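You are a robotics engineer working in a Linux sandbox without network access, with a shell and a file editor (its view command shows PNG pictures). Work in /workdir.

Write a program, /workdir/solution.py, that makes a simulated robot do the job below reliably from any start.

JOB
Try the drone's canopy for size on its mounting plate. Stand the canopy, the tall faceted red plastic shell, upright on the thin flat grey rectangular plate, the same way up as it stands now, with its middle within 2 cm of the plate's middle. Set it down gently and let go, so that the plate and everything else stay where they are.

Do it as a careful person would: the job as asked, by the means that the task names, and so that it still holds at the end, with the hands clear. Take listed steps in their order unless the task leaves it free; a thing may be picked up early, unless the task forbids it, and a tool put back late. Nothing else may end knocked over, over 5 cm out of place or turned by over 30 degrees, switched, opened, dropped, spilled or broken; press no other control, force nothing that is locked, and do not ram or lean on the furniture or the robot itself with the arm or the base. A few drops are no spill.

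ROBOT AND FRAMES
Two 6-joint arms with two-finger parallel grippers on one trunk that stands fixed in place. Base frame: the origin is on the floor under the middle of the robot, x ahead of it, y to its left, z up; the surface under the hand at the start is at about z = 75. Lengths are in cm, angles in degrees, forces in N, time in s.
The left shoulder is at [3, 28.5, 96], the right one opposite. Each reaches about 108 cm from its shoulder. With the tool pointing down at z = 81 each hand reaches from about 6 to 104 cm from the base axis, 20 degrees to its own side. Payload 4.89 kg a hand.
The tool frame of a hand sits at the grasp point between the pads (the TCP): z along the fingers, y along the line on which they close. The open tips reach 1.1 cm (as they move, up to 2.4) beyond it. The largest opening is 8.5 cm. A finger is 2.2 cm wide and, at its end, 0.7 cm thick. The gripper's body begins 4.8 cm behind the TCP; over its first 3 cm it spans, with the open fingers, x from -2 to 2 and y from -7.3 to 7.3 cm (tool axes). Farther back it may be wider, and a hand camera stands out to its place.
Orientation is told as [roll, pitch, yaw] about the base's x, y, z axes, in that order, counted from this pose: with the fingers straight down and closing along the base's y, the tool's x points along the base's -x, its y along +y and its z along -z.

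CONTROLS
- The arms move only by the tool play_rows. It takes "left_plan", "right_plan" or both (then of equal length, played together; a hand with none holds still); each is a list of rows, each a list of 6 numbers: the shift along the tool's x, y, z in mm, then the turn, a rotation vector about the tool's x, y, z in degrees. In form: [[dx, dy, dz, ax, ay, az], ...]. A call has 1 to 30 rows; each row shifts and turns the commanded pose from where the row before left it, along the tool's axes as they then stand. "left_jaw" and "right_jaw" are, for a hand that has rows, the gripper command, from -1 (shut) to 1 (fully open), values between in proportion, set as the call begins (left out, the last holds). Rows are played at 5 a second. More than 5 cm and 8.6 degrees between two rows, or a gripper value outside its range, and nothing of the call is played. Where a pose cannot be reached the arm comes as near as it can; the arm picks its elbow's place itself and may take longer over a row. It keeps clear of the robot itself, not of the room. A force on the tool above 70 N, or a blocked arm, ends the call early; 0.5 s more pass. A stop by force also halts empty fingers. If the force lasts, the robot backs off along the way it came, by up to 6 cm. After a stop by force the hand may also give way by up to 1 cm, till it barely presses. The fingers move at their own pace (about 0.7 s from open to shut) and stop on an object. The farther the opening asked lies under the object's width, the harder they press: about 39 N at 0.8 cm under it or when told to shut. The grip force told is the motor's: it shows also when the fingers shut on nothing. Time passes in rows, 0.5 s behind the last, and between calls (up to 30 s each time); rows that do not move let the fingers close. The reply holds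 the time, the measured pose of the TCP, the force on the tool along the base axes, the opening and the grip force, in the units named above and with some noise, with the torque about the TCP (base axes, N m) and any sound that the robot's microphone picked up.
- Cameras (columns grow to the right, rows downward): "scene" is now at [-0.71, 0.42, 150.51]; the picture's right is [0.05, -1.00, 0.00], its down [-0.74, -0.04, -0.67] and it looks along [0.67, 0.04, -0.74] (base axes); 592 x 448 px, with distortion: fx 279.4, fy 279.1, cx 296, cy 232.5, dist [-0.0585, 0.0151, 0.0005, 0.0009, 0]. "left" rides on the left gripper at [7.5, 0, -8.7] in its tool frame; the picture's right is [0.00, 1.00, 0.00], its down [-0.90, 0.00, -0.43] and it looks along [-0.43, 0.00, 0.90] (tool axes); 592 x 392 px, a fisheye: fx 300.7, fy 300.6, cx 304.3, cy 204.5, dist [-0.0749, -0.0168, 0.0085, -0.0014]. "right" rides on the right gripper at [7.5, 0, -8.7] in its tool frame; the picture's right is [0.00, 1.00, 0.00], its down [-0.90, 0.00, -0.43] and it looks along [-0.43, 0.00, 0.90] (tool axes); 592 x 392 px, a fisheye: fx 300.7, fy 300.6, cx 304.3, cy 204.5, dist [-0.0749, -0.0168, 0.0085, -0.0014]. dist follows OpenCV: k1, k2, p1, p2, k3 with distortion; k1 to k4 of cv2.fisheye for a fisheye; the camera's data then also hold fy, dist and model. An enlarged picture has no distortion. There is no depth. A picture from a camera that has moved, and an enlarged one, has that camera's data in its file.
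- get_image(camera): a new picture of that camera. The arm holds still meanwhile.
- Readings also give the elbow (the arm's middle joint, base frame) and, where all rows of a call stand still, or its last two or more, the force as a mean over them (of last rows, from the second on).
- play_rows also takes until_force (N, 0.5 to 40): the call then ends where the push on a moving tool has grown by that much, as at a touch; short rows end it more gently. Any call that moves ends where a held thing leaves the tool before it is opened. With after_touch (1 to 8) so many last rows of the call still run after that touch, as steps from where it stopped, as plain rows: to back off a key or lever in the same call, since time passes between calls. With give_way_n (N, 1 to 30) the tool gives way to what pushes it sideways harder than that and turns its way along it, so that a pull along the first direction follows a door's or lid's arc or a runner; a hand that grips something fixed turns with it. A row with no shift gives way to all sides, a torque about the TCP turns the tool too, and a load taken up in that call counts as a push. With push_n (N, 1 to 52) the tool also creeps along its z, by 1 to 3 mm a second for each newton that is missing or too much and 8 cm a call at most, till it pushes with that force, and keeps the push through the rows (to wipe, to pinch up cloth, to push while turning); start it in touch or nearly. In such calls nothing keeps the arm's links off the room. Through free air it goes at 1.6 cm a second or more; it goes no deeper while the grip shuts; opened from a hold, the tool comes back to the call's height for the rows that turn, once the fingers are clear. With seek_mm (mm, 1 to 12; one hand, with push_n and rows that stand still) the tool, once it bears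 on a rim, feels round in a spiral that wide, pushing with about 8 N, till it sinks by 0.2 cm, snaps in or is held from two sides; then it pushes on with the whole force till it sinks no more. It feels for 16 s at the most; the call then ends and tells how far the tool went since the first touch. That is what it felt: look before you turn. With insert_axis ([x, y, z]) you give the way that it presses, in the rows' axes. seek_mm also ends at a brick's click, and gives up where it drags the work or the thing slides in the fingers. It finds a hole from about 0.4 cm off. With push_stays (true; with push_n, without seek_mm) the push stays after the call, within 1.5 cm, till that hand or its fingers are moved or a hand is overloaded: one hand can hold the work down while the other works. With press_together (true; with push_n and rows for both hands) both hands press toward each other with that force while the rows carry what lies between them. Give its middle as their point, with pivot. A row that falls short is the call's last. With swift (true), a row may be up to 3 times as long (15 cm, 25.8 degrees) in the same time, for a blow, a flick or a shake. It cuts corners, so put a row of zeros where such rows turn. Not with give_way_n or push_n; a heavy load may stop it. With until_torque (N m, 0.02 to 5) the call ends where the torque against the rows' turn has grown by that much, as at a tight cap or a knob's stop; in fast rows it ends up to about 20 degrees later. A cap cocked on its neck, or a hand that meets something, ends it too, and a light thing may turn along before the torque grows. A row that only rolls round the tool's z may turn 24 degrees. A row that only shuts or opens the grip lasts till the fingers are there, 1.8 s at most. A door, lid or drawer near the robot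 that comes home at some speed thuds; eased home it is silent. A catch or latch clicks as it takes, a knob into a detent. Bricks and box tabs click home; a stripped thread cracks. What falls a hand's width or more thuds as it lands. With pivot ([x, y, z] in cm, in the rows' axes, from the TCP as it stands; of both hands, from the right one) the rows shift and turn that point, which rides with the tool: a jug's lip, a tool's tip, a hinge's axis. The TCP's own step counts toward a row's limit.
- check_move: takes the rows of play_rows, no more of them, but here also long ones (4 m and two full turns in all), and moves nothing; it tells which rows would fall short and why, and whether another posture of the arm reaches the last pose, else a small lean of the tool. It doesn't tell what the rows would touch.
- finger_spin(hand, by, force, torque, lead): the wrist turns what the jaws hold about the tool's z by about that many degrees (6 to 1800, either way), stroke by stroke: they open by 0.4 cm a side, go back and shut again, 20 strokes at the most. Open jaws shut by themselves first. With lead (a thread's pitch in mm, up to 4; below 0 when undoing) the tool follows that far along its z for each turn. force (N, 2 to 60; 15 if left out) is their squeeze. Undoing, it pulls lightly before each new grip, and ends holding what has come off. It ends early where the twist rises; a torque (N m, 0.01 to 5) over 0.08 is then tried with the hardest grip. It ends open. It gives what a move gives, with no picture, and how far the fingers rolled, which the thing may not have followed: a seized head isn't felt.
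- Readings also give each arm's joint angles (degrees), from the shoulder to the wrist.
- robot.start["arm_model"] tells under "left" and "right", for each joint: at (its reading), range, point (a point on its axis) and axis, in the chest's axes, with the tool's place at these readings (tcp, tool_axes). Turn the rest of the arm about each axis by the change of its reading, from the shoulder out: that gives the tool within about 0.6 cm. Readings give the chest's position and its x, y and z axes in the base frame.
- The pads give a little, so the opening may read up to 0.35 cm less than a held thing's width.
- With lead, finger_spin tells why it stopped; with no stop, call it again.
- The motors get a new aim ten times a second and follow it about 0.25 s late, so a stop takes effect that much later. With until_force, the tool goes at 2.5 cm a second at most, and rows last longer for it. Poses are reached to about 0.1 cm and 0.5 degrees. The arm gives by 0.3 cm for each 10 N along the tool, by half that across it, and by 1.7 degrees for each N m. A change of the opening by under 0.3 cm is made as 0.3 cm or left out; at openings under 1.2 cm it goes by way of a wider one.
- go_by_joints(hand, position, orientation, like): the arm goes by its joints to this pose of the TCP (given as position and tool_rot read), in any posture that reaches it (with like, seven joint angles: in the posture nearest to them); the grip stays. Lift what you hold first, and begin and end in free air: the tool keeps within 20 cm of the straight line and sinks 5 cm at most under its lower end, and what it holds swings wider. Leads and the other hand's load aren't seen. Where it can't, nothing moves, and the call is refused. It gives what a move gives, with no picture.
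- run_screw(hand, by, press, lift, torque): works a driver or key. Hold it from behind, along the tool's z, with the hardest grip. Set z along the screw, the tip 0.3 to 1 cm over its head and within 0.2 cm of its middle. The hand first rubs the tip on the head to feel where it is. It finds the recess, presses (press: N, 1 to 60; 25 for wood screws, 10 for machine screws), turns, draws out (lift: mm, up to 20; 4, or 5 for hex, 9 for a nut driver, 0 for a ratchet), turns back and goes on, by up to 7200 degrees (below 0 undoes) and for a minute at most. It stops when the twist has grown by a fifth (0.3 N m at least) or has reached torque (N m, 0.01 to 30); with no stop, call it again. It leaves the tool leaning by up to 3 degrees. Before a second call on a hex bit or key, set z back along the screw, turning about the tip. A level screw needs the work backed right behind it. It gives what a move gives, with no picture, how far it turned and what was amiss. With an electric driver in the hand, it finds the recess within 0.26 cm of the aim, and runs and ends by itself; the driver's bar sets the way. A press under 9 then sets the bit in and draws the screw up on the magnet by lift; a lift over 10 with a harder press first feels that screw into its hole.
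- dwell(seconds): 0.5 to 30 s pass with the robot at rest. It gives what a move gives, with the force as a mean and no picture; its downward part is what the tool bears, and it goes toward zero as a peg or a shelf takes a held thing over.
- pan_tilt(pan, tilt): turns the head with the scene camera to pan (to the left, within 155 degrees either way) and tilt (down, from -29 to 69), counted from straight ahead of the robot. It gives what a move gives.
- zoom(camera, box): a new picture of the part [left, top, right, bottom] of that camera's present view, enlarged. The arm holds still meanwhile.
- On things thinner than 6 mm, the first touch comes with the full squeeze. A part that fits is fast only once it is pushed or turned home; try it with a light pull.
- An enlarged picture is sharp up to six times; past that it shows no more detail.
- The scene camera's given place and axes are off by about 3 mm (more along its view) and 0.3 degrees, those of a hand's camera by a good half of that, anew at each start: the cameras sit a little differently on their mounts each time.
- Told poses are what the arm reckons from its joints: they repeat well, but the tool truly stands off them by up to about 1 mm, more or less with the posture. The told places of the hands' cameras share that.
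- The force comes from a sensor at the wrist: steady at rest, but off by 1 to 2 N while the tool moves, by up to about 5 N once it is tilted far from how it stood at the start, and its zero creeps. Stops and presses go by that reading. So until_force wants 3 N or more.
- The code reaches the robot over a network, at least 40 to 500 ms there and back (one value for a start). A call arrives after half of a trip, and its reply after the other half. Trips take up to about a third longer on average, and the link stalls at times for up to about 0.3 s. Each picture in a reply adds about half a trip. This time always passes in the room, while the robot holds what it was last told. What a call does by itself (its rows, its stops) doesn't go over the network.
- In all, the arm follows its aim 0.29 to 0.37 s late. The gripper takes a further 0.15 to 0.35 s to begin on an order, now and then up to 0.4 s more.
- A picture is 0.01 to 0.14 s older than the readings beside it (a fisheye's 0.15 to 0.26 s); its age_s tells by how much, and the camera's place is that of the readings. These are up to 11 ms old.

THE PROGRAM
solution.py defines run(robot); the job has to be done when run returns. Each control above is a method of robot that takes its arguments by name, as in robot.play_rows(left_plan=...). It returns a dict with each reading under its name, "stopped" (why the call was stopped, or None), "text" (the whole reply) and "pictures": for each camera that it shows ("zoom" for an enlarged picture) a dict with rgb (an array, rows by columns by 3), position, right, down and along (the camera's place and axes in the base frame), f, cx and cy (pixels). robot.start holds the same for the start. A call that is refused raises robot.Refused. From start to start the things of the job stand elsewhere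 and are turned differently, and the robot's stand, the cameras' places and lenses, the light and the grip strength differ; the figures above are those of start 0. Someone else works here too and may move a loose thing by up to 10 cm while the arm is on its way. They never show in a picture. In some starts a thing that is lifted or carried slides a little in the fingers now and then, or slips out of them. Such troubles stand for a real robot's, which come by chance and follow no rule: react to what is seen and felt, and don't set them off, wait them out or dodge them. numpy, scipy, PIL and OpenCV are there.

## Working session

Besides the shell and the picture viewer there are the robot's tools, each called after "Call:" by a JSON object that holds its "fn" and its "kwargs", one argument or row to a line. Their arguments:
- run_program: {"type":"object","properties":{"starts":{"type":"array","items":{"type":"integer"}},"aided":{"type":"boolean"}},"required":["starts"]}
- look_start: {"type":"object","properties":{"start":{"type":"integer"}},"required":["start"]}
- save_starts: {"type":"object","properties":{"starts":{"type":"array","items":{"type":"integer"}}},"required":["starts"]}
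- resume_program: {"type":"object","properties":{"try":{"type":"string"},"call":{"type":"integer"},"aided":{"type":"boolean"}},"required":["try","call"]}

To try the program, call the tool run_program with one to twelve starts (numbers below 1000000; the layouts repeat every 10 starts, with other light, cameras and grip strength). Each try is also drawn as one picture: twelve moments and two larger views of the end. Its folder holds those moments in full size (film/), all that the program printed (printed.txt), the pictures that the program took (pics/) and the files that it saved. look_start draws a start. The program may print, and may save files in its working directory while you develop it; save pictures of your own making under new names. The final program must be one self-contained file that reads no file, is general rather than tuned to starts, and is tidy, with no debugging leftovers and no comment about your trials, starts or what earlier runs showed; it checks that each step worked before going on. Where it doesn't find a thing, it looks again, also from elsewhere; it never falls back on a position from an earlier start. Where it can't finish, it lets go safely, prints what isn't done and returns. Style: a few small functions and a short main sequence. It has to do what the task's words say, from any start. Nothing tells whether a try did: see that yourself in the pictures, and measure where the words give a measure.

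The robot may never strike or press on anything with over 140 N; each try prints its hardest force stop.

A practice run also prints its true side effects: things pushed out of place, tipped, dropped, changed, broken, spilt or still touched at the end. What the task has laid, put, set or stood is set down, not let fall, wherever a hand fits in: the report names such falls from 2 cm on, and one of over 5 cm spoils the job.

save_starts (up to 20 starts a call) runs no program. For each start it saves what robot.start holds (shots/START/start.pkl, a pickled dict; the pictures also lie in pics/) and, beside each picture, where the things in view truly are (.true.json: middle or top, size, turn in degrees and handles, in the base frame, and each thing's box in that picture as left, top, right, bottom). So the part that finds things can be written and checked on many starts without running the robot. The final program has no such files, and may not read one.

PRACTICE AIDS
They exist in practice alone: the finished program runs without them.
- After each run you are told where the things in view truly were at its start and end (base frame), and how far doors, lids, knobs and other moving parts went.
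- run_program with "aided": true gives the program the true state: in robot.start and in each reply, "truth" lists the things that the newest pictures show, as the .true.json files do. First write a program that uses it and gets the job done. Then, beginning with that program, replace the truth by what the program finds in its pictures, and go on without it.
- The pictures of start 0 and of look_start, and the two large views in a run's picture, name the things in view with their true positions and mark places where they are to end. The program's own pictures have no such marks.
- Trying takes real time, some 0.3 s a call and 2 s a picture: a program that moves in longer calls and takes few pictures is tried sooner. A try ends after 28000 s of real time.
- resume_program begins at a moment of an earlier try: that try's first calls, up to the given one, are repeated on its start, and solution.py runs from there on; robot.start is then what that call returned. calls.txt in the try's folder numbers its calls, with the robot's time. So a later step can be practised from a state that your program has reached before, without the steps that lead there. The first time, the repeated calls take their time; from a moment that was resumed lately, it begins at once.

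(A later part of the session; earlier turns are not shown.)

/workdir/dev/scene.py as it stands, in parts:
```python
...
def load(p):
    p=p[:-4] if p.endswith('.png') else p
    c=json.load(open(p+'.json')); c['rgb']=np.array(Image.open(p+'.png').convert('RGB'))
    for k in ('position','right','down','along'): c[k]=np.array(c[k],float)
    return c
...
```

Call:
{"fn": "run_program", "kwargs": {
  "starts": [160,161,162,163,164,165,166,167,168,169,170,171]
}}

```text
start 160: the program ran to its end; ended at 160 s after 72 calls; force stops 0; side effects: none; picture: runs/028_start160/film.png
truly, at the start (base frame, cm): red printed canopy middle [96.2, -8.4, 79.7], turned -90.0 degrees; grey mounting plate middle [87.9, -10.2, 75.6], turned -142.0 degrees; motor bell middle [63.6, 32.1, 92.5], turned to 0.0 degrees (shut 0.0, open 360.0); long-nose pliers middle [64.5, 29.4, 75.9], turned -85.0 degrees; pliers handle middle [66.2, 31.0, 75.9], turned to -0.0 degrees (shut 0.0, open 35.0); black power lead middle [72.7, 24.8, 78.1]; red power lead middle [73.2, 24.5, 78.1]; flight battery's amber socket middle [71.2, 21.0, 76.6], turned -28.0 degrees; quadcopter's amber plug middle [71.8, 22.2, 76.7], turned -28.0 degrees; black battery lead middle [71.5, 16.7, 78.3]; red battery lead middle [71.7, 16.4, 78.5]; quadcopter middle [80.0, 16.4, 83.9], turned -90.0 degrees; blue spudger middle [70.2, 35.7, 75.7], turned -106.0 degrees; flight battery middle [77.4, 14.2, 81.4], turned -90.0 degrees; iron cord middle [60.0, -36.3, 75.4]; red propeller nut middle [63.6, -2.0, 94.7], turned -90.0 degrees
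truly, at the end (base frame, cm): red printed canopy middle [86.7, -10.7, 80.4], turned -80.0 degrees; grey mounting plate middle [87.9, -10.2, 75.6], turned -142.0 degrees; motor bell middle [63.6, 32.1, 92.5], turned to 0.0 degrees (shut 0.0, open 360.0); red propeller nut middle [96.4, -2.0, 94.7], turned -90.0 degrees; motor bell middle [96.4, -2.0, 92.5], turned to 0.0 degrees (shut 0.0, open 360.0); long-nose pliers middle [64.5, 29.4, 75.9], turned -85.0 degrees; tail light button middle [92.5, -18.4, 78.7], slid to -0.0 (shut 0.0, open 0.2); blue painter's tape middle [94.6, -21.0, 80.0], turned -98.0 degrees; pliers handle middle [66.2, 31.0, 75.9], turned to -0.0 degrees (shut 0.0, open 35.0); black power lead middle [72.7, 24.8, 78.1]; red power lead middle [73.2, 24.5, 78.1]; red tail light middle [91.5, -15.1, 77.4], turned -100.0 degrees; flight battery's amber socket middle [71.2, 21.0, 76.6], turned -28.0 degrees; quadcopter's amber plug middle [71.8, 22.2, 76.7], turned -28.0 degrees; black battery lead middle [71.5, 16.7, 78.3]; red battery lead middle [71.7, 16.4, 78.5]
truly, parts that move: motor bell turns from 0 (shut) to 360 (open) degrees: 0 at the start, 0 to 0 on the way, 0 at the end; pliers handle turns from 0 (shut) to 35 (open) degrees: -0 at the start, -0 to -0 on the way, -0 at the end; motor bell turns from 0 (shut) to 360 (open) degrees: 0 at the start, 0 to 0 on the way, 0 at the end; motor bell turns from 0 (shut) to 360 (open) degrees: 0 at the start, 0 to 0 on the way, 0 at the end; tail light button slides from 0 (shut) to 2 (open) mm: -0 at the start, -0 to -0 on the way, -0 at the end; motor bell turns from 0 (shut) to 360 (open) degrees: 0 at the start, 0 to 0 on the way, 0 at the end
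Done: the canopy stands on the plate.

start 161: the program ran to its end; ended at 170 s after 72 calls; force stops 0; side effects: none; picture: runs/028_start161/film.png
truly, at the start (base frame, cm): red printed canopy middle [101.2, -3.4, 79.7], turned -90.0 degrees; grey mounting plate middle [92.9, -5.2, 75.6], turned -142.0 degrees; red propeller nut middle [68.6, 37.0, 94.7], turned -90.0 degrees; motor bell middle [68.6, 37.0, 92.5], turned to 0.0 degrees (shut 0.0, open 360.0); iron cord middle [65.0, -31.3, 75.4]; long-nose pliers middle [69.5, 34.4, 75.9], turned -85.0 degrees; red propeller nut middle [68.6, 3.0, 94.7], turned -90.0 degrees; black power lead middle [77.7, 29.8, 78.1]; red battery lead middle [76.7, 21.3, 78.5]; black battery lead middle [76.5, 21.7, 78.3]; quadcopter middle [85.0, 21.4, 83.9], turned -90.0 degrees; red power lead middle [78.2, 29.4, 78.1]; pliers handle middle [71.2, 36.0, 75.9], turned to -0.0 degrees (shut 0.0, open 35.0); motor bell middle [68.6, 3.0, 92.5], turned to 0.0 degrees (shut 0.0, open 360.0); flight battery's amber socket middle [76.2, 26.0, 76.6], turned -28.0 degrees; quadcopter's amber plug middle [76.8, 27.2, 76.7], turned -28.0 degrees
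truly, at the end (base frame, cm): red printed canopy middle [91.7, -5.0, 80.4], turned -86.0 degrees; grey mounting plate middle [92.9, -5.2, 75.6], turned -142.0 degrees; motor bell middle [68.7, 37.2, 92.5], turned to -0.0 degrees (shut 0.0, open 360.0); red propeller nut middle [101.2, 2.8, 94.7], turned -91.0 degrees; motor bell middle [101.2, 2.8, 92.5], turned to -0.0 degrees (shut 0.0, open 360.0); tail light button middle [97.5, -13.4, 78.7], slid to -0.0 (shut 0.0, open 0.2); blue painter's tape middle [99.6, -16.0, 80.0], turned -98.0 degrees; red tail light middle [96.5, -10.2, 77.4], turned -100.0 degrees; soldering iron middle [82.0, -8.8, 76.3], turned -136.0 degrees; long steel screw middle [89.6, -2.0, 75.7], turned -50.0 degrees; long steel screw middle [90.1, -1.1, 75.7], turned -47.0 degrees; long steel screw middle [90.1, -0.4, 75.7], turned -44.0 degrees; long steel screw middle [90.3, 0.3, 75.7], turned -45.0 degrees; screwdriver bit middle [81.2, -3.1, 75.7], turned 85.0 degrees; red propeller nut middle [68.4, 3.1, 94.7], turned -91.0 degrees; long steel screw middle [90.4, 1.0, 75.7], turned -44.0 degrees
truly, parts that move: motor bell turns from 0 (shut) to 360 (open) degrees: 0 at the start, 0 to 0 on the way, -0 at the end; pliers handle turns from 0 (shut) to 35 (open) degrees: -0 at the start, -0 to -0 on the way, -0 at the end; motor bell turns from 0 (shut) to 360 (open) degrees: 0 at the start, 0 to 0 on the way, 0 at the end; motor bell turns from 0 (shut) to 360 (open) degrees: 0 at the start, 0 to 0 on the way, 0 at the end; tail light button slides from 0 (shut) to 2 (open) mm: -0 at the start, -0 to -0 on the way, -0 at the end; motor bell turns from 0 (shut) to 360 (open) degrees: 0 at the start, 0 to 0 on the way, -0 at the end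; motor bell turns from 0 (shut) to 360 (open) degrees: 0 at the start, 0 to 0 on the way, 0 at the end; motor bell turns from 0 (shut) to 360 (open) degrees: -0 at the start, -0 to -0 on the way, -0 at the end
Done: the canopy stands on the plate.

start 162: the program ran to its end; ended at 166 s after 72 calls; force stops 0; side effects: none; picture: runs/028_start162/film.png
truly, at the start (base frame, cm): red printed canopy middle [96.2, -3.4, 79.7], turned -90.0 degrees; grey mounting plate middle [87.9, -5.2, 75.6], turned -142.0 degrees; red propeller nut middle [63.6, 3.0, 94.7], turned -90.0 degrees; motor bell middle [63.6, 3.0, 92.5], turned to 0.0 degrees (shut 0.0, open 360.0); red propeller nut middle [63.6, 37.0, 94.7], turned -90.0 degrees; motor bell middle [63.6, 37.0, 92.5], turned to 0.0 degrees (shut 0.0, open 360.0); spare radio receiver middle [62.0, 5.6, 76.3], turned -63.0 degrees; red battery lead middle [71.7, 21.3, 78.5]; black battery lead middle [71.5, 21.7, 78.3]; iron cord middle [60.0, -31.3, 75.4]; quadcopter middle [80.0, 21.4, 83.9], turned -90.0 degrees; soldering station power button middle [75.7, -46.2, 81.4], slid to -0.0 (shut 0.0, open 0.2); five-wire signal lead middle [60.7, -0.6, 75.7], turned -90.0 degrees; flight battery's amber socket middle [71.2, 26.0, 76.6], turned -28.0 degrees; quadcopter's amber plug middle [71.8, 27.2, 76.7], turned -28.0 degrees; black power lead middle [72.7, 29.8, 78.1]
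truly, at the end (base frame, cm): red printed canopy middle [86.7, -5.3, 80.4], turned -80.0 degrees; grey mounting plate middle [87.9, -5.2, 75.6], turned -142.0 degrees; red propeller nut middle [63.6, 3.0, 94.7], turned -90.0 degrees; red propeller nut middle [96.4, 3.0, 94.7], turned -90.0 degrees; motor bell middle [63.6, 3.0, 92.5], turned to 0.0 degrees (shut 0.0, open 360.0); motor bell middle [96.4, 3.0, 92.5], turned to 0.0 degrees (shut 0.0, open 360.0); tail light button middle [92.5, -13.4, 78.7], slid to -0.0 (shut 0.0, open 0.2); blue painter's tape middle [94.6, -16.0, 80.0], turned -98.0 degrees; red tail light middle [91.5, -10.2, 77.4], turned -100.0 degrees; red propeller nut middle [63.6, 37.0, 94.7], turned -90.0 degrees; motor bell middle [63.6, 37.0, 92.5], turned to 0.0 degrees (shut 0.0, open 360.0); soldering iron middle [77.0, -8.8, 76.3], turned -136.0 degrees; long steel screw middle [84.6, -2.0, 75.7], turned -50.0 degrees; long steel screw middle [85.1, -1.1, 75.7], turned -47.0 degrees; long steel screw middle [85.1, -0.4, 75.7], turned -44.0 degrees; long steel screw middle [85.3, 0.3, 75.7], turned -45.0 degrees
truly, parts that move: motor bell turns from 0 (shut) to 360 (open) degrees: 0 at the start, 0 to 0 on the way, 0 at the end; motor bell turns from 0 (shut) to 360 (open) degrees: 0 at the start, 0 to 0 on the way, 0 at the end; soldering station power button slides from 0 (shut) to 2 (open) mm: -0 at the start, -0 to -0 on the way, -0 at the end; motor bell turns from 0 (shut) to 360 (open) degrees: 0 at the start, 0 to 0 on the way, 0 at the end; tail light button slides from 0 (shut) to 2 (open) mm: -0 at the start, -0 to -0 on the way, -0 at the end; 9 mm box's right catch turns from 0 (shut) to 80 (open) degrees: -0 at the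 start, -0 to -0 on the way, -0 at the end; motor bell turns from 0 (shut) to 360 (open) degrees: 0 at the start, 0 to 0 on the way, 0 at the end; temperature dial turns from -60 (shut) to 60 (open) degrees: -60 at the start, -60 to -60 on the way, -60 at the end
Done: the canopy stands on the plate.

start 163: the program ran to its end; ended at 285 s after 118 calls; force stops 0; side effects: none; picture: runs/028_start163/film.png
truly, at the start (base frame, cm): red printed canopy middle [96.2, -8.4, 79.7], turned -90.0 degrees; grey mounting plate middle [87.9, -10.2, 75.6], turned -142.0 degrees; red propeller nut middle [63.6, 32.0, 94.7], turned -90.0 degrees; motor bell middle [63.6, 32.0, 92.5], turned to 0.0 degrees (shut 0.0, open 360.0); red propeller nut middle [63.6, -2.0, 94.7], turned -90.0 degrees; motor bell middle [63.6, -2.0, 92.5], turned to 0.0 degrees (shut 0.0, open 360.0); quadcopter middle [80.0, 16.4, 83.9], turned -90.0 degrees; iron cord middle [60.0, -36.3, 75.4]; red battery lead middle [71.7, 16.3, 78.5]; black battery lead middle [71.5, 16.7, 78.3]; flight battery middle [77.4, 14.2, 81.4], turned -90.0 degrees; black power lead middle [72.7, 24.8, 78.1]; red power lead middle [73.2, 24.4, 78.1]; flight battery's amber socket middle [71.2, 21.0, 76.6], turned -28.0 degrees; quadcopter's amber plug middle [71.8, 22.2, 76.7], turned -28.0 degrees; tied jumper wire bundle middle [69.7, -15.6, 75.8], turned -90.0 degrees
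truly, at the end (base frame, cm): red printed canopy middle [87.0, -10.2, 80.4], turned -74.0 degrees; grey mounting plate middle [87.9, -10.2, 75.6], turned -142.0 degrees; red propeller nut middle [96.4, -2.0, 94.7], turned -90.0 degrees; red propeller nut middle [63.6, 32.0, 94.7], turned -90.0 degrees; motor bell middle [96.4, -2.0, 92.5], turned to 0.0 degrees (shut 0.0, open 360.0); motor bell middle [63.6, 32.0, 92.5], turned to 0.0 degrees (shut 0.0, open 360.0); red propeller nut middle [63.6, -2.0, 94.7], turned -90.0 degrees; tail light button middle [92.5, -18.4, 78.7], slid to -0.0 (shut 0.0, open 0.2); blue painter's tape middle [94.6, -21.0, 80.0], turned -98.0 degrees; motor bell middle [63.6, -2.0, 92.5], turned to 0.0 degrees (shut 0.0, open 360.0); red tail light middle [91.5, -15.2, 77.4], turned -100.0 degrees; quadcopter middle [80.0, 16.4, 83.9], turned -90.0 degrees; soldering iron middle [77.0, -13.8, 76.3], turned -136.0 degrees; long steel screw middle [84.6, -7.0, 75.7], turned -50.0 degrees; long steel screw middle [85.1, -6.1, 75.7], turned -47.0 degrees; long steel screw middle [85.1, -5.4, 75.7], turned -44.0 degrees
truly, parts that move: motor bell turns from 0 (shut) to 360 (open) degrees: 0 at the start, 0 to 0 on the way, 0 at the end; motor bell turns from 0 (shut) to 360 (open) degrees: 0 at the start, 0 to 0 on the way, 0 at the end; motor bell turns from 0 (shut) to 360 (open) degrees: 0 at the start, 0 to 0 on the way, 0 at the end; tail light button slides from 0 (shut) to 2 (open) mm: -0 at the start, -0 to -0 on the way, -0 at the end; 9 mm box's right catch turns from 0 (shut) to 80 (open) degrees: -0 at the start, -0 to -0 on the way, -0 at the end; motor bell turns from 0 (shut) to 360 (open) degrees: 0 at the start, 0 to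 0 on the way, 0 at the end; 9 mm box's left catch turns from 0 (shut) to 80 (open) degrees: -0 at the start, -0 to -0 on the way, -0 at the end; soldering station power button slides from 0 (shut) to 2 (open) mm: -0 at the start, -0 to -0 on the way, -0 at the end
Looking again: the canopy has slipped far in the fingers.
Done: the canopy stands on the plate.

start 164: the program ran to its end; ended at 152 s after 72 calls; force stops 0; side effects: none; picture: runs/028_start164/film.png
truly, at the start (base frame, cm): red printed canopy middle [101.2, -3.4, 79.7], turned -90.0 degrees; grey mounting plate middle [92.9, -5.2, 75.6], turned -142.0 degrees; red propeller nut middle [68.6, 37.0, 94.7], turned -90.0 degrees; motor bell middle [68.6, 37.0, 92.5], turned to 0.0 degrees (shut 0.0, open 360.0); quadcopter middle [85.0, 21.4, 83.9], turned -90.0 degrees; red battery lead middle [76.7, 21.3, 78.5]; black battery lead middle [76.5, 21.7, 78.3]; black power lead middle [77.7, 29.8, 78.1]; red power lead middle [78.2, 29.4, 78.1]; flight battery's amber socket middle [76.2, 26.0, 76.6], turned -28.0 degrees; quadcopter's amber plug middle [76.8, 27.2, 76.7], turned -28.0 degrees; flight battery middle [82.4, 19.2, 81.4], turned -90.0 degrees; long-nose pliers middle [69.5, 34.4, 75.9], turned -85.0 degrees; red propeller nut middle [68.6, 3.0, 94.7], turned -90.0 degrees; pliers handle middle [71.2, 36.0, 75.9], turned to -0.0 degrees (shut 0.0, open 35.0); motor bell middle [68.6, 3.0, 92.5], turned to 0.0 degrees (shut 0.0, open 360.0)
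truly, at the end (base frame, cm): red printed canopy middle [91.6, -5.5, 80.4], turned -80.0 degrees; grey mounting plate middle [92.9, -5.2, 75.6], turned -142.0 degrees; red propeller nut middle [68.6, 37.0, 94.7], turned -90.0 degrees; motor bell middle [68.6, 37.0, 92.5], turned to 0.0 degrees (shut 0.0, open 360.0); red propeller nut middle [101.4, 3.0, 94.7], turned -90.0 degrees; motor bell middle [101.4, 3.0, 92.5], turned to 0.0 degrees (shut 0.0, open 360.0); quadcopter middle [85.0, 21.4, 83.9], turned -90.0 degrees; tail light button middle [97.5, -13.4, 78.7], slid to -0.0 (shut 0.0, open 0.2); blue painter's tape middle [99.6, -16.0, 80.0], turned -98.0 degrees; red battery lead middle [76.7, 21.3, 78.5]; black battery lead middle [76.5, 21.7, 78.3]; black power lead middle [77.7, 29.8, 78.1]; red power lead middle [78.2, 29.4, 78.1]; red tail light middle [96.5, -10.2, 77.4], turned -100.0 degrees; flight battery's amber socket middle [76.2, 26.0, 76.6], turned -28.0 degrees; quadcopter's amber plug middle [76.8, 27.2, 76.7], turned -28.0 degrees
truly, parts that move: motor bell turns from 0 (shut) to 360 (open) degrees: 0 at the start, 0 to 0 on the way, 0 at the end; pliers handle turns from 0 (shut) to 35 (open) degrees: -0 at the start, -0 to -0 on the way, -0 at the end; motor bell turns from 0 (shut) to 360 (open) degrees: 0 at the start, 0 to 0 on the way, 0 at the end; motor bell turns from 0 (shut) to 360 (open) degrees: 0 at the start, 0 to 0 on the way, 0 at the end; tail light button slides from 0 (shut) to 2 (open) mm: -0 at the start, -0 to -0 on the way, -0 at the end; motor bell turns from 0 (shut) to 360 (open) degrees: 0 at the start, 0 to 0 on the way, 0 at the end
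Done: the canopy stands on the plate.

start 165: the program ran to its end; ended at 157 s after 72 calls; force stops 0; side effects: none; picture: runs/028_start165/film.png
truly, at the start (base frame, cm): red printed canopy middle [96.2, -3.4, 79.7], turned -90.0 degrees; grey mounting plate middle [87.9, -5.2, 75.6], turned -142.0 degrees; red propeller nut middle [63.6, 37.1, 94.7], turned -90.0 degrees; motor bell middle [63.6, 37.1, 92.5], turned to 0.0 degrees (shut 0.0, open 360.0); iron cord middle [60.0, -31.3, 75.4]; red propeller nut middle [63.6, 3.0, 94.7], turned -90.0 degrees; motor bell middle [63.6, 3.0, 92.5], turned to 0.0 degrees (shut 0.0, open 360.0); soldering station power button middle [75.7, -46.2, 81.4], slid to -0.0 (shut 0.0, open 0.2); temperature dial middle [74.9, -45.4, 77.6], turned to -60.0 degrees (shut -60.0, open 60.0); iron stand middle [63.0, -52.0, 77.3], turned 0.0 degrees; quadcopter middle [80.0, 21.4, 83.9], turned -90.0 degrees; soldering station middle [81.6, -43.0, 79.4], turned -90.0 degrees; red battery lead middle [71.7, 21.4, 78.5]; black battery lead middle [71.5, 21.7, 78.3]; spare radio receiver middle [62.0, 5.6, 76.3], turned -63.0 degrees; flight battery's amber socket middle [71.2, 26.0, 76.6], turned -28.0 degrees
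truly, at the end (base frame, cm): red printed canopy middle [87.0, -5.2, 80.4], turned -82.0 degrees; grey mounting plate middle [87.8, -5.2, 75.6], turned -142.0 degrees; red propeller nut middle [96.4, 3.0, 94.7], turned -90.0 degrees; red propeller nut middle [63.6, 37.1, 94.7], turned -90.0 degrees; motor bell middle [96.4, 3.0, 92.5], turned to 0.0 degrees (shut 0.0, open 360.0); motor bell middle [63.6, 37.1, 92.5], turned to 0.0 degrees (shut 0.0, open 360.0); tail light button middle [92.5, -13.4, 78.7], slid to -0.0 (shut 0.0, open 0.2); red propeller nut middle [63.6, 3.0, 94.7], turned -90.0 degrees; blue painter's tape middle [94.6, -16.0, 80.0], turned -98.0 degrees; red tail light middle [91.5, -10.2, 77.4], turned -101.0 degrees; motor bell middle [63.6, 3.0, 92.5], turned to 0.0 degrees (shut 0.0, open 360.0); soldering iron middle [77.0, -8.8, 76.3], turned -136.0 degrees; long steel screw middle [84.6, -2.0, 75.7], turned -50.0 degrees; long steel screw middle [85.1, -1.1, 75.7], turned -47.0 degrees; long steel screw middle [85.1, -0.3, 75.7], turned -44.0 degrees; long steel screw middle [85.3, 0.3, 75.7], turned -45.0 degrees
truly, parts that move: motor bell turns from 0 (shut) to 360 (open) degrees: 0 at the start, 0 to 0 on the way, 0 at the end; motor bell turns from 0 (shut) to 360 (open) degrees: 0 at the start, 0 to 0 on the way, 0 at the end; soldering station power button slides from 0 (shut) to 2 (open) mm: -0 at the start, -0 to -0 on the way, -0 at the end; temperature dial turns from -60 (shut) to 60 (open) degrees: -60 at the start, -60 to -60 on the way, -60 at the end; motor bell turns from 0 (shut) to 360 (open) degrees: 0 at the start, 0 to 0 on the way, 0 at the end; tail light button slides from 0 (shut) to 2 (open) mm: -0 at the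 start, -0 to -0 on the way, -0 at the end; 9 mm box's right catch turns from 0 (shut) to 80 (open) degrees: -0 at the start, -0 to -0 on the way, -0 at the end; motor bell turns from 0 (shut) to 360 (open) degrees: 0 at the start, 0 to 0 on the way, 0 at the end
Done: the canopy stands on the plate.

start 166: the program ran to its end; ended at 157 s after 72 calls; force stops 0; side effects: none; picture: runs/028_start166/film.png
truly, at the start (base frame, cm): red printed canopy middle [96.2, -8.4, 79.7], turned -90.0 degrees; grey mounting plate middle [87.9, -10.2, 75.6], turned -142.0 degrees; motor bell middle [63.6, 32.1, 92.5], turned to 0.0 degrees (shut 0.0, open 360.0); iron cord middle [60.0, -36.3, 75.4]; long-nose pliers middle [64.5, 29.4, 75.9], turned -85.0 degrees; pliers handle middle [66.2, 31.0, 75.9], turned to -0.0 degrees (shut 0.0, open 35.0); black power lead middle [72.7, 24.8, 78.1]; red power lead middle [73.2, 24.5, 78.1]; red battery lead middle [71.7, 16.4, 78.5]; black battery lead middle [71.5, 16.7, 78.3]; flight battery's amber socket middle [71.2, 21.0, 76.6], turned -28.0 degrees; quadcopter's amber plug middle [71.8, 22.2, 76.7], turned -28.0 degrees; quadcopter middle [80.0, 16.4, 83.9], turned -90.0 degrees; red propeller nut middle [63.6, -2.0, 94.7], turned -90.0 degrees; temperature dial middle [74.9, -50.4, 77.6], turned to -60.0 degrees (shut -60.0, open 60.0); motor bell middle [63.6, -2.0, 92.5], turned to 0.0 degrees (shut 0.0, open 360.0)
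truly, at the end (base frame, cm): red printed canopy middle [86.8, -10.1, 80.4], turned -81.0 degrees; grey mounting plate middle [87.9, -10.2, 75.6], turned -142.0 degrees; motor bell middle [63.6, 32.1, 92.5], turned to 0.0 degrees (shut 0.0, open 360.0); red propeller nut middle [96.4, -2.0, 94.7], turned -90.0 degrees; motor bell middle [96.4, -2.0, 92.5], turned to 0.0 degrees (shut 0.0, open 360.0); tail light button middle [92.5, -18.4, 78.7], slid to -0.0 (shut 0.0, open 0.2); blue painter's tape middle [94.6, -21.0, 80.0], turned -98.0 degrees; red tail light middle [91.5, -15.1, 77.4], turned -100.0 degrees; long-nose pliers middle [64.5, 29.4, 75.9], turned -85.0 degrees; soldering iron middle [77.0, -13.8, 76.3], turned -136.0 degrees; long steel screw middle [84.6, -7.0, 75.7], turned -50.0 degrees; pliers handle middle [66.2, 31.0, 75.9], turned to -0.0 degrees (shut 0.0, open 35.0); long steel screw middle [85.1, -6.1, 75.7], turned -47.0 degrees; black power lead middle [72.7, 24.8, 78.1]; red power lead middle [73.2, 24.5, 78.1]; long steel screw middle [85.1, -5.3, 75.7], turned -44.0 degrees
truly, parts that move: motor bell turns from 0 (shut) to 360 (open) degrees: 0 at the start, 0 to 0 on the way, 0 at the end; pliers handle turns from 0 (shut) to 35 (open) degrees: -0 at the start, -0 to -0 on the way, -0 at the end; temperature dial turns from -60 (shut) to 60 (open) degrees: -60 at the start, -60 to -60 on the way, -60 at the end; motor bell turns from 0 (shut) to 360 (open) degrees: 0 at the start, 0 to 0 on the way, 0 at the end; motor bell turns from 0 (shut) to 360 (open) degrees: 0 at the start, 0 to 0 on the way, 0 at the end; tail light button slides from 0 (shut) to 2 (open) mm: -0 at the start, -0 to -0 on the way, -0 at the end; motor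 bell turns from 0 (shut) to 360 (open) degrees: 0 at the start, 0 to 0 on the way, 0 at the end
Done: the canopy stands on the plate.

start 167: the program ran to its end; ended at 161 s after 72 calls; force stops 0; side effects: none; picture: runs/028_start167/film.png
truly, at the start (base frame, cm): red printed canopy middle [101.2, -3.4, 79.7], turned -90.0 degrees; grey mounting plate middle [92.9, -5.2, 75.6], turned -142.0 degrees; motor bell middle [68.6, 37.0, 92.5], turned to 0.0 degrees (shut 0.0, open 360.0); black power lead middle [77.7, 29.8, 78.1]; long-nose pliers middle [69.5, 34.4, 75.9], turned -85.0 degrees; red power lead middle [78.2, 29.4, 78.1]; pliers handle middle [71.2, 36.0, 75.9], turned to -0.0 degrees (shut 0.0, open 35.0); iron cord middle [65.0, -31.3, 75.4]; quadcopter's amber plug middle [76.8, 27.2, 76.7], turned -28.0 degrees; flight battery's amber socket middle [76.2, 26.0, 76.6], turned -28.0 degrees; black battery lead middle [76.5, 21.7, 78.3]; red battery lead middle [76.7, 21.3, 78.5]; quadcopter middle [85.0, 21.4, 83.9], turned -90.0 degrees; blue spudger middle [75.2, 40.7, 75.7], turned -106.0 degrees; flight battery middle [82.4, 19.2, 81.4], turned -90.0 degrees; spare radio receiver middle [67.0, 5.6, 76.3], turned -63.0 degrees
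truly, at the end (base frame, cm): red printed canopy middle [91.8, -5.5, 80.4], turned -80.0 degrees; grey mounting plate middle [92.9, -5.2, 75.6], turned -142.0 degrees; motor bell middle [68.6, 37.0, 92.5], turned to 0.0 degrees (shut 0.0, open 360.0); red propeller nut middle [101.4, 3.0, 94.7], turned -90.0 degrees; motor bell middle [101.4, 3.0, 92.5], turned to 0.0 degrees (shut 0.0, open 360.0); black power lead middle [77.7, 29.8, 78.1]; long-nose pliers middle [69.5, 34.4, 75.9], turned -85.0 degrees; red power lead middle [78.2, 29.4, 78.1]; pliers handle middle [71.2, 36.0, 75.9], turned to -0.0 degrees (shut 0.0, open 35.0); tail light button middle [97.5, -13.4, 78.7], slid to -0.0 (shut 0.0, open 0.2); blue painter's tape middle [99.6, -16.0, 80.0], turned -98.0 degrees; quadcopter's amber plug middle [76.8, 27.2, 76.7], turned -28.0 degrees; flight battery's amber socket middle [76.2, 26.0, 76.6], turned -28.0 degrees; black battery lead middle [76.5, 21.7, 78.3]; red battery lead middle [76.7, 21.3, 78.5]; red tail light middle [96.5, -10.2, 77.4], turned -100.0 degrees
truly, parts that move: motor bell turns from 0 (shut) to 360 (open) degrees: 0 at the start, 0 to 0 on the way, 0 at the end; pliers handle turns from 0 (shut) to 35 (open) degrees: -0 at the start, -0 to -0 on the way, -0 at the end; motor bell turns from 0 (shut) to 360 (open) degrees: 0 at the start, 0 to 0 on the way, 0 at the end; motor bell turns from 0 (shut) to 360 (open) degrees: 0 at the start, 0 to 0 on the way, 0 at the end; tail light button slides from 0 (shut) to 2 (open) mm: -0 at the start, -0 to -0 on the way, -0 at the end; motor bell turns from 0 (shut) to 360 (open) degrees: 0 at the start, 0 to 0 on the way, 0 at the end
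Done: the canopy stands on the plate.

start 168: the program ran to its end; ended at 162 s after 72 calls; force stops 0; side effects: none; picture: runs/028_start168/film.png
truly, at the start (base frame, cm): red printed canopy middle [96.2, -3.4, 79.7], turned -90.0 degrees; grey mounting plate middle [87.9, -5.2, 75.6], turned -142.0 degrees; red propeller nut middle [63.6, 3.0, 94.7], turned -90.0 degrees; iron cord middle [60.0, -31.3, 75.4]; motor bell middle [63.6, 3.0, 92.5], turned to 0.0 degrees (shut 0.0, open 360.0); red propeller nut middle [63.6, 37.0, 94.7], turned -90.0 degrees; motor bell middle [63.6, 37.0, 92.5], turned to 0.0 degrees (shut 0.0, open 360.0); soldering station power button middle [75.7, -46.2, 81.4], slid to -0.0 (shut 0.0, open 0.2); tied jumper wire bundle middle [69.7, -10.6, 75.8], turned -90.0 degrees; temperature dial middle [74.8, -45.4, 77.6], turned to -60.0 degrees (shut -60.0, open 60.0); spare radio receiver middle [62.0, 5.6, 76.3], turned -63.0 degrees; four-wire signal lead middle [65.7, -6.9, 75.8], turned -90.0 degrees; soldering station middle [81.6, -43.0, 79.4], turned -90.0 degrees; soldering iron middle [77.0, -8.8, 76.3], turned -136.0 degrees; red battery lead middle [71.7, 21.3, 78.5]; black battery lead middle [71.5, 21.7, 78.3]
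truly, at the end (base frame, cm): red printed canopy middle [86.6, -5.5, 80.4], turned -80.0 degrees; grey mounting plate middle [87.9, -5.2, 75.6], turned -142.0 degrees; red propeller nut middle [96.4, 3.0, 94.7], turned -90.0 degrees; motor bell middle [96.4, 3.0, 92.5], turned to 0.0 degrees (shut 0.0, open 360.0); red propeller nut middle [63.6, 3.0, 94.7], turned -90.0 degrees; motor bell middle [63.6, 3.0, 92.5], turned to 0.0 degrees (shut 0.0, open 360.0); tail light button middle [92.5, -13.5, 78.7], slid to -0.0 (shut 0.0, open 0.2); blue painter's tape middle [94.6, -16.0, 80.0], turned -98.0 degrees; red propeller nut middle [63.6, 37.0, 94.7], turned -90.0 degrees; red tail light middle [91.5, -10.2, 77.4], turned -101.0 degrees; motor bell middle [63.6, 37.0, 92.5], turned to 0.0 degrees (shut 0.0, open 360.0); soldering iron middle [77.0, -8.8, 76.3], turned -136.0 degrees; long steel screw middle [84.6, -2.0, 75.7], turned -50.0 degrees; long steel screw middle [85.1, -1.1, 75.7], turned -47.0 degrees; long steel screw middle [85.1, -0.4, 75.7], turned -44.0 degrees; long steel screw middle [85.3, 0.3, 75.7], turned -45.0 degrees
truly, parts that move: motor bell turns from 0 (shut) to 360 (open) degrees: 0 at the start, 0 to 0 on the way, 0 at the end; motor bell turns from 0 (shut) to 360 (open) degrees: 0 at the start, 0 to 0 on the way, 0 at the end; soldering station power button slides from 0 (shut) to 2 (open) mm: -0 at the start, -0 to -0 on the way, -0 at the end; temperature dial turns from -60 (shut) to 60 (open) degrees: -60 at the start, -60 to -60 on the way, -60 at the end; motor bell turns from 0 (shut) to 360 (open) degrees: 0 at the start, 0 to 0 on the way, 0 at the end; tail light button slides from 0 (shut) to 2 (open) mm: -0 at the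 start, -0 to -0 on the way, -0 at the end; 9 mm box's right catch turns from 0 (shut) to 80 (open) degrees: -0 at the start, -0 to -0 on the way, -0 at the end; motor bell turns from 0 (shut) to 360 (open) degrees: 0 at the start, 0 to 0 on the way, 0 at the end
Done: the canopy stands on the plate.

start 169: the program ran to its end; ended at 178 s after 72 calls; force stops 0; side effects: none; picture: runs/028_start169/film.png
truly, at the start (base frame, cm): red printed canopy middle [96.2, -8.4, 79.7], turned -90.0 degrees; grey mounting plate middle [87.9, -10.2, 75.6], turned -142.0 degrees; red propeller nut middle [63.6, 32.0, 94.7], turned -90.0 degrees; motor bell middle [63.6, 32.0, 92.5], turned to 0.0 degrees (shut 0.0, open 360.0); iron cord middle [60.0, -36.3, 75.4]; red propeller nut middle [63.6, -2.0, 94.7], turned -90.0 degrees; quadcopter middle [80.0, 16.4, 83.9], turned -90.0 degrees; motor bell middle [63.6, -2.0, 92.5], turned to 0.0 degrees (shut 0.0, open 360.0); soldering station power button middle [75.7, -51.2, 81.4], slid to -0.0 (shut 0.0, open 0.2); black power lead middle [72.7, 24.8, 78.1]; long-nose pliers middle [64.5, 29.4, 75.9], turned -85.0 degrees; red power lead middle [73.2, 24.4, 78.1]; red battery lead middle [71.7, 16.3, 78.5]; black battery lead middle [71.5, 16.7, 78.3]; pliers handle middle [66.2, 31.0, 75.9], turned to -0.0 degrees (shut 0.0, open 35.0); temperature dial middle [74.8, -50.4, 77.6], turned to -60.0 degrees (shut -60.0, open 60.0)
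truly, at the end (base frame, cm): red printed canopy middle [86.8, -10.7, 80.4], turned -81.0 degrees; grey mounting plate middle [87.9, -10.2, 75.6], turned -142.0 degrees; red propeller nut middle [63.6, 32.0, 94.7], turned -90.0 degrees; motor bell middle [63.6, 32.0, 92.5], turned to 0.0 degrees (shut 0.0, open 360.0); red propeller nut middle [96.4, -2.0, 94.7], turned -90.0 degrees; motor bell middle [96.4, -2.0, 92.5], turned to 0.0 degrees (shut 0.0, open 360.0); tail light button middle [92.5, -18.4, 78.7], slid to -0.0 (shut 0.0, open 0.2); blue painter's tape middle [94.6, -21.0, 80.0], turned -98.0 degrees; red tail light middle [91.6, -15.2, 77.4], turned -101.0 degrees; soldering iron middle [77.0, -13.8, 76.3], turned -136.0 degrees; long steel screw middle [84.6, -7.0, 75.7], turned -50.0 degrees; long steel screw middle [85.1, -6.1, 75.7], turned -47.0 degrees; long steel screw middle [85.1, -5.4, 75.7], turned -44.0 degrees; long steel screw middle [85.3, -4.7, 75.7], turned -45.0 degrees; long steel screw middle [85.4, -4.0, 75.7], turned -44.0 degrees; red propeller nut middle [63.6, -2.0, 94.7], turned -90.0 degrees
truly, parts that move: motor bell turns from 0 (shut) to 360 (open) degrees: 0 at the start, 0 to 0 on the way, 0 at the end; motor bell turns from 0 (shut) to 360 (open) degrees: 0 at the start, 0 to 0 on the way, 0 at the end; soldering station power button slides from 0 (shut) to 2 (open) mm: -0 at the start, -0 to -0 on the way, -0 at the end; pliers handle turns from 0 (shut) to 35 (open) degrees: -0 at the start, -0 to -0 on the way, -0 at the end; temperature dial turns from -60 (shut) to 60 (open) degrees: -60 at the start, -60 to -60 on the way, -60 at the end; motor bell turns from 0 (shut) to 360 (open) degrees: 0 at the start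, 0 to 0 on the way, 0 at the end; tail light button slides from 0 (shut) to 2 (open) mm: -0 at the start, -0 to -0 on the way, -0 at the end; 9 mm box's right catch turns from 0 (shut) to 80 (open) degrees: -0 at the start, -0 to -0 on the way, -0 at the end
Done: the canopy stands on the plate.

start 170: the program ran to its end; ended at 156 s after 72 calls; force stops 0; side effects: none; picture: runs/028_start170/film.png
truly, at the start (base frame, cm): red printed canopy middle [96.2, -8.4, 79.7], turned -90.0 degrees; grey mounting plate middle [87.9, -10.2, 75.6], turned -142.0 degrees; motor bell middle [63.6, 32.0, 92.5], turned to 0.0 degrees (shut 0.0, open 360.0); red propeller nut middle [63.6, -2.0, 94.7], turned -90.0 degrees; iron cord middle [60.0, -36.3, 75.4]; motor bell middle [63.6, -2.0, 92.5], turned to 0.0 degrees (shut 0.0, open 360.0); tied jumper wire bundle middle [69.7, -15.6, 75.8], turned -90.0 degrees; spare radio receiver middle [62.0, 0.6, 76.3], turned -63.0 degrees; red battery lead middle [71.7, 16.3, 78.5]; four-wire signal lead middle [65.7, -11.9, 75.8], turned -90.0 degrees; black battery lead middle [71.5, 16.7, 78.3]; soldering iron middle [77.0, -13.8, 76.3], turned -136.0 degrees; long-nose pliers middle [64.5, 29.4, 75.9], turned -85.0 degrees; soldering station power button middle [75.7, -51.2, 81.4], slid to -0.0 (shut 0.0, open 0.2); flight battery's amber socket middle [71.2, 21.0, 76.6], turned -28.0 degrees; black power lead middle [72.7, 24.8, 78.1]
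truly, at the end (base frame, cm): red printed canopy middle [86.9, -10.4, 80.4], turned -76.0 degrees; grey mounting plate middle [87.8, -10.2, 75.6], turned -142.0 degrees; red propeller nut middle [96.4, -2.0, 94.7], turned -90.0 degrees; motor bell middle [63.6, 32.0, 92.5], turned to 0.0 degrees (shut 0.0, open 360.0); motor bell middle [96.4, -2.0, 92.5], turned to 0.0 degrees (shut 0.0, open 360.0); tail light button middle [92.5, -18.4, 78.7], slid to -0.0 (shut 0.0, open 0.2); blue painter's tape middle [94.6, -21.0, 80.0], turned -98.0 degrees; red tail light middle [91.5, -15.2, 77.4], turned -100.0 degrees; red propeller nut middle [63.6, -2.0, 94.7], turned -90.0 degrees; soldering iron middle [77.0, -13.8, 76.3], turned -136.0 degrees; motor bell middle [63.6, -2.0, 92.5], turned to 0.0 degrees (shut 0.0, open 360.0); long steel screw middle [84.6, -7.0, 75.7], turned -50.0 degrees; long steel screw middle [85.1, -6.1, 75.7], turned -47.0 degrees; long steel screw middle [85.1, -5.4, 75.7], turned -44.0 degrees; long steel screw middle [85.3, -4.7, 75.7], turned -45.0 degrees; screwdriver bit middle [76.2, -8.1, 75.7], turned 85.0 degrees
truly, parts that move: motor bell turns from 0 (shut) to 360 (open) degrees: 0 at the start, 0 to 0 on the way, 0 at the end; motor bell turns from 0 (shut) to 360 (open) degrees: 0 at the start, 0 to 0 on the way, 0 at the end; soldering station power button slides from 0 (shut) to 2 (open) mm: -0 at the start, -0 to -0 on the way, -0 at the end; motor bell turns from 0 (shut) to 360 (open) degrees: 0 at the start, 0 to 0 on the way, 0 at the end; tail light button slides from 0 (shut) to 2 (open) mm: -0 at the start, -0 to -0 on the way, -0 at the end; 9 mm box's right catch turns from 0 (shut) to 80 (open) degrees: -0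 at the start, -0 to -0 on the way, -0 at the end; motor bell turns from 0 (shut) to 360 (open) degrees: 0 at the start, 0 to 0 on the way, 0 at the end; 9 mm box's left catch turns from 0 (shut) to 80 (open) degrees: -0 at the start, -0 to -0 on the way, -0 at the end
Done: the canopy stands on the plate.

start 171: the program ran to its end; ended at 275 s after 124 calls; force stops 0; side effects: none; picture: runs/028_start171/film.png
truly, at the start (base frame, cm): red printed canopy middle [101.2, -3.4, 79.7], turned -90.0 degrees; grey mounting plate middle [92.9, -5.2, 75.6], turned -142.0 degrees; red propeller nut middle [68.6, 37.0, 94.7], turned -90.0 degrees; motor bell middle [68.6, 37.0, 92.5], turned to 0.0 degrees (shut 0.0, open 360.0); red propeller nut middle [68.6, 3.0, 94.7], turned -90.0 degrees; motor bell middle [68.6, 3.0, 92.5], turned to 0.0 degrees (shut 0.0, open 360.0); red battery lead middle [76.7, 21.3, 78.5]; black battery lead middle [76.5, 21.7, 78.3]; quadcopter middle [85.0, 21.4, 83.9], turned -90.0 degrees; black power lead middle [77.7, 29.8, 78.1]; red power lead middle [78.2, 29.4, 78.1]; flight battery's amber socket middle [76.2, 26.0, 76.6], turned -28.0 degrees; long-nose pliers middle [69.5, 34.4, 75.9], turned -85.0 degrees; quadcopter's amber plug middle [76.8, 27.2, 76.7], turned -28.0 degrees; pliers handle middle [71.2, 36.0, 75.9], turned to -0.0 degrees (shut 0.0, open 35.0); iron cord middle [65.0, -31.3, 75.4]
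truly, at the end (base frame, cm): red printed canopy middle [91.4, -5.8, 80.4], turned -76.0 degrees; grey mounting plate middle [92.9, -5.2, 75.6], turned -142.0 degrees; red propeller nut middle [68.6, 37.0, 94.7], turned -90.0 degrees; motor bell middle [68.6, 37.0, 92.5], turned to -0.0 degrees (shut 0.0, open 360.0); red propeller nut middle [101.4, 3.0, 94.7], turned -90.0 degrees; motor bell middle [101.4, 3.0, 92.5], turned to -0.0 degrees (shut 0.0, open 360.0); tail light button middle [97.5, -13.4, 78.7], slid to -0.0 (shut 0.0, open 0.2); blue painter's tape middle [99.6, -16.0, 80.0], turned -98.0 degrees; red tail light middle [96.5, -10.2, 77.4], turned -100.0 degrees; red propeller nut middle [68.6, 3.0, 94.7], turned -90.0 degrees; soldering iron middle [82.0, -8.8, 76.3], turned -136.0 degrees; motor bell middle [68.6, 3.0, 92.5], turned to 0.0 degrees (shut 0.0, open 360.0); long steel screw middle [89.6, -2.0, 75.7], turned -50.0 degrees; red battery lead middle [76.7, 21.3, 78.5]; black battery lead middle [76.5, 21.7, 78.3]; long steel screw middle [90.1, -1.1, 75.7], turned -47.0 degrees
truly, parts that move: motor bell turns from 0 (shut) to 360 (open) degrees: 0 at the start, 0 to 0 on the way, -0 at the end; motor bell turns from 0 (shut) to 360 (open) degrees: 0 at the start, 0 to 0 on the way, 0 at the end; pliers handle turns from 0 (shut) to 35 (open) degrees: -0 at the start, -0 to -0 on the way, -0 at the end; motor bell turns from 0 (shut) to 360 (open) degrees: 0 at the start, 0 to 0 on the way, -0 at the end; tail light button slides from 0 (shut) to 2 (open) mm: -0 at the start, -0 to -0 on the way, -0 at the end; motor bell turns from 0 (shut) to 360 (open) degrees: 0 at the start, 0 to 0 on the way, -0 at the end; soldering station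 power button slides from 0 (shut) to 2 (open) mm: -0 at the start, -0 to -0 on the way, -0 at the end
Looking again: the canopy has slipped far in the fingers.
Done: the canopy stands on the plate.
```

```bash
cd /workdir; ls runs/028_start161/pics/*.png | xargs -n1 basename | tr '\n' ' '; python - <<'E'
from PIL import Image
import glob,json
R='runs/028_start161/pics/'
r=[f for f in sorted(glob.glob(R+'*right.png'))[1:] if json.load(open(f[:-3]+'json'))['position'][2]<103]
print([(f[-13:-10],json.load(open(f[:-3]+'json'))['position']) for f in r])
W=Image.new('RGB',(444*4,294*3))
for i,f in enumerate(r[:12]): W.paste(Image.open(f).resize((444,294)),(i%4*444,i//4*294))
W.save('/tmp/m.png')
E
```

```text
000_left.png 000_right.png 000_scene.png 002_scene.png 003_scene.png 004_zoom.png 009_right.png 011_right.png 014_right.png 017_right.png 019_right.png 022_right.png 024_right.png 025_scene.png 026_zoom.png 031_right.png 033_right.png 039_scene.png 040_zoom.png 041_right.png 043_right.png 046_right.png 048_right.png 050_right.png 053_right.png 054_scene.png 055_zoom.png 057_right.png 059_right.png 062_right.png 065_right.png 074_right.png 076_right.png 079_right.png 081_right.png 083_right.png 086_right.png 088_right.png [('031', [96.44, -8.25, 97.56]), ('033', [101.1, -3.56, 92.17]), ('041', [102.0, -2.79, 91.34]), ('043', [102.0, -2.77, 92.39]), ('046', [101.53, -0.41, 92.76]), ('048', [99.8, -0.64, 92.94]), ('050', [98.31, -1.09, 92.97]), ('053', [96.46, -1.22, 93.21]), ('057', [96.5, -1.25, 93.32]), ('059', [94.75, -1.58, 93.28]), ('062', [91.73, -4.61, 93.1]), ('065', [92.51, -4.53, 91.94])]
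```

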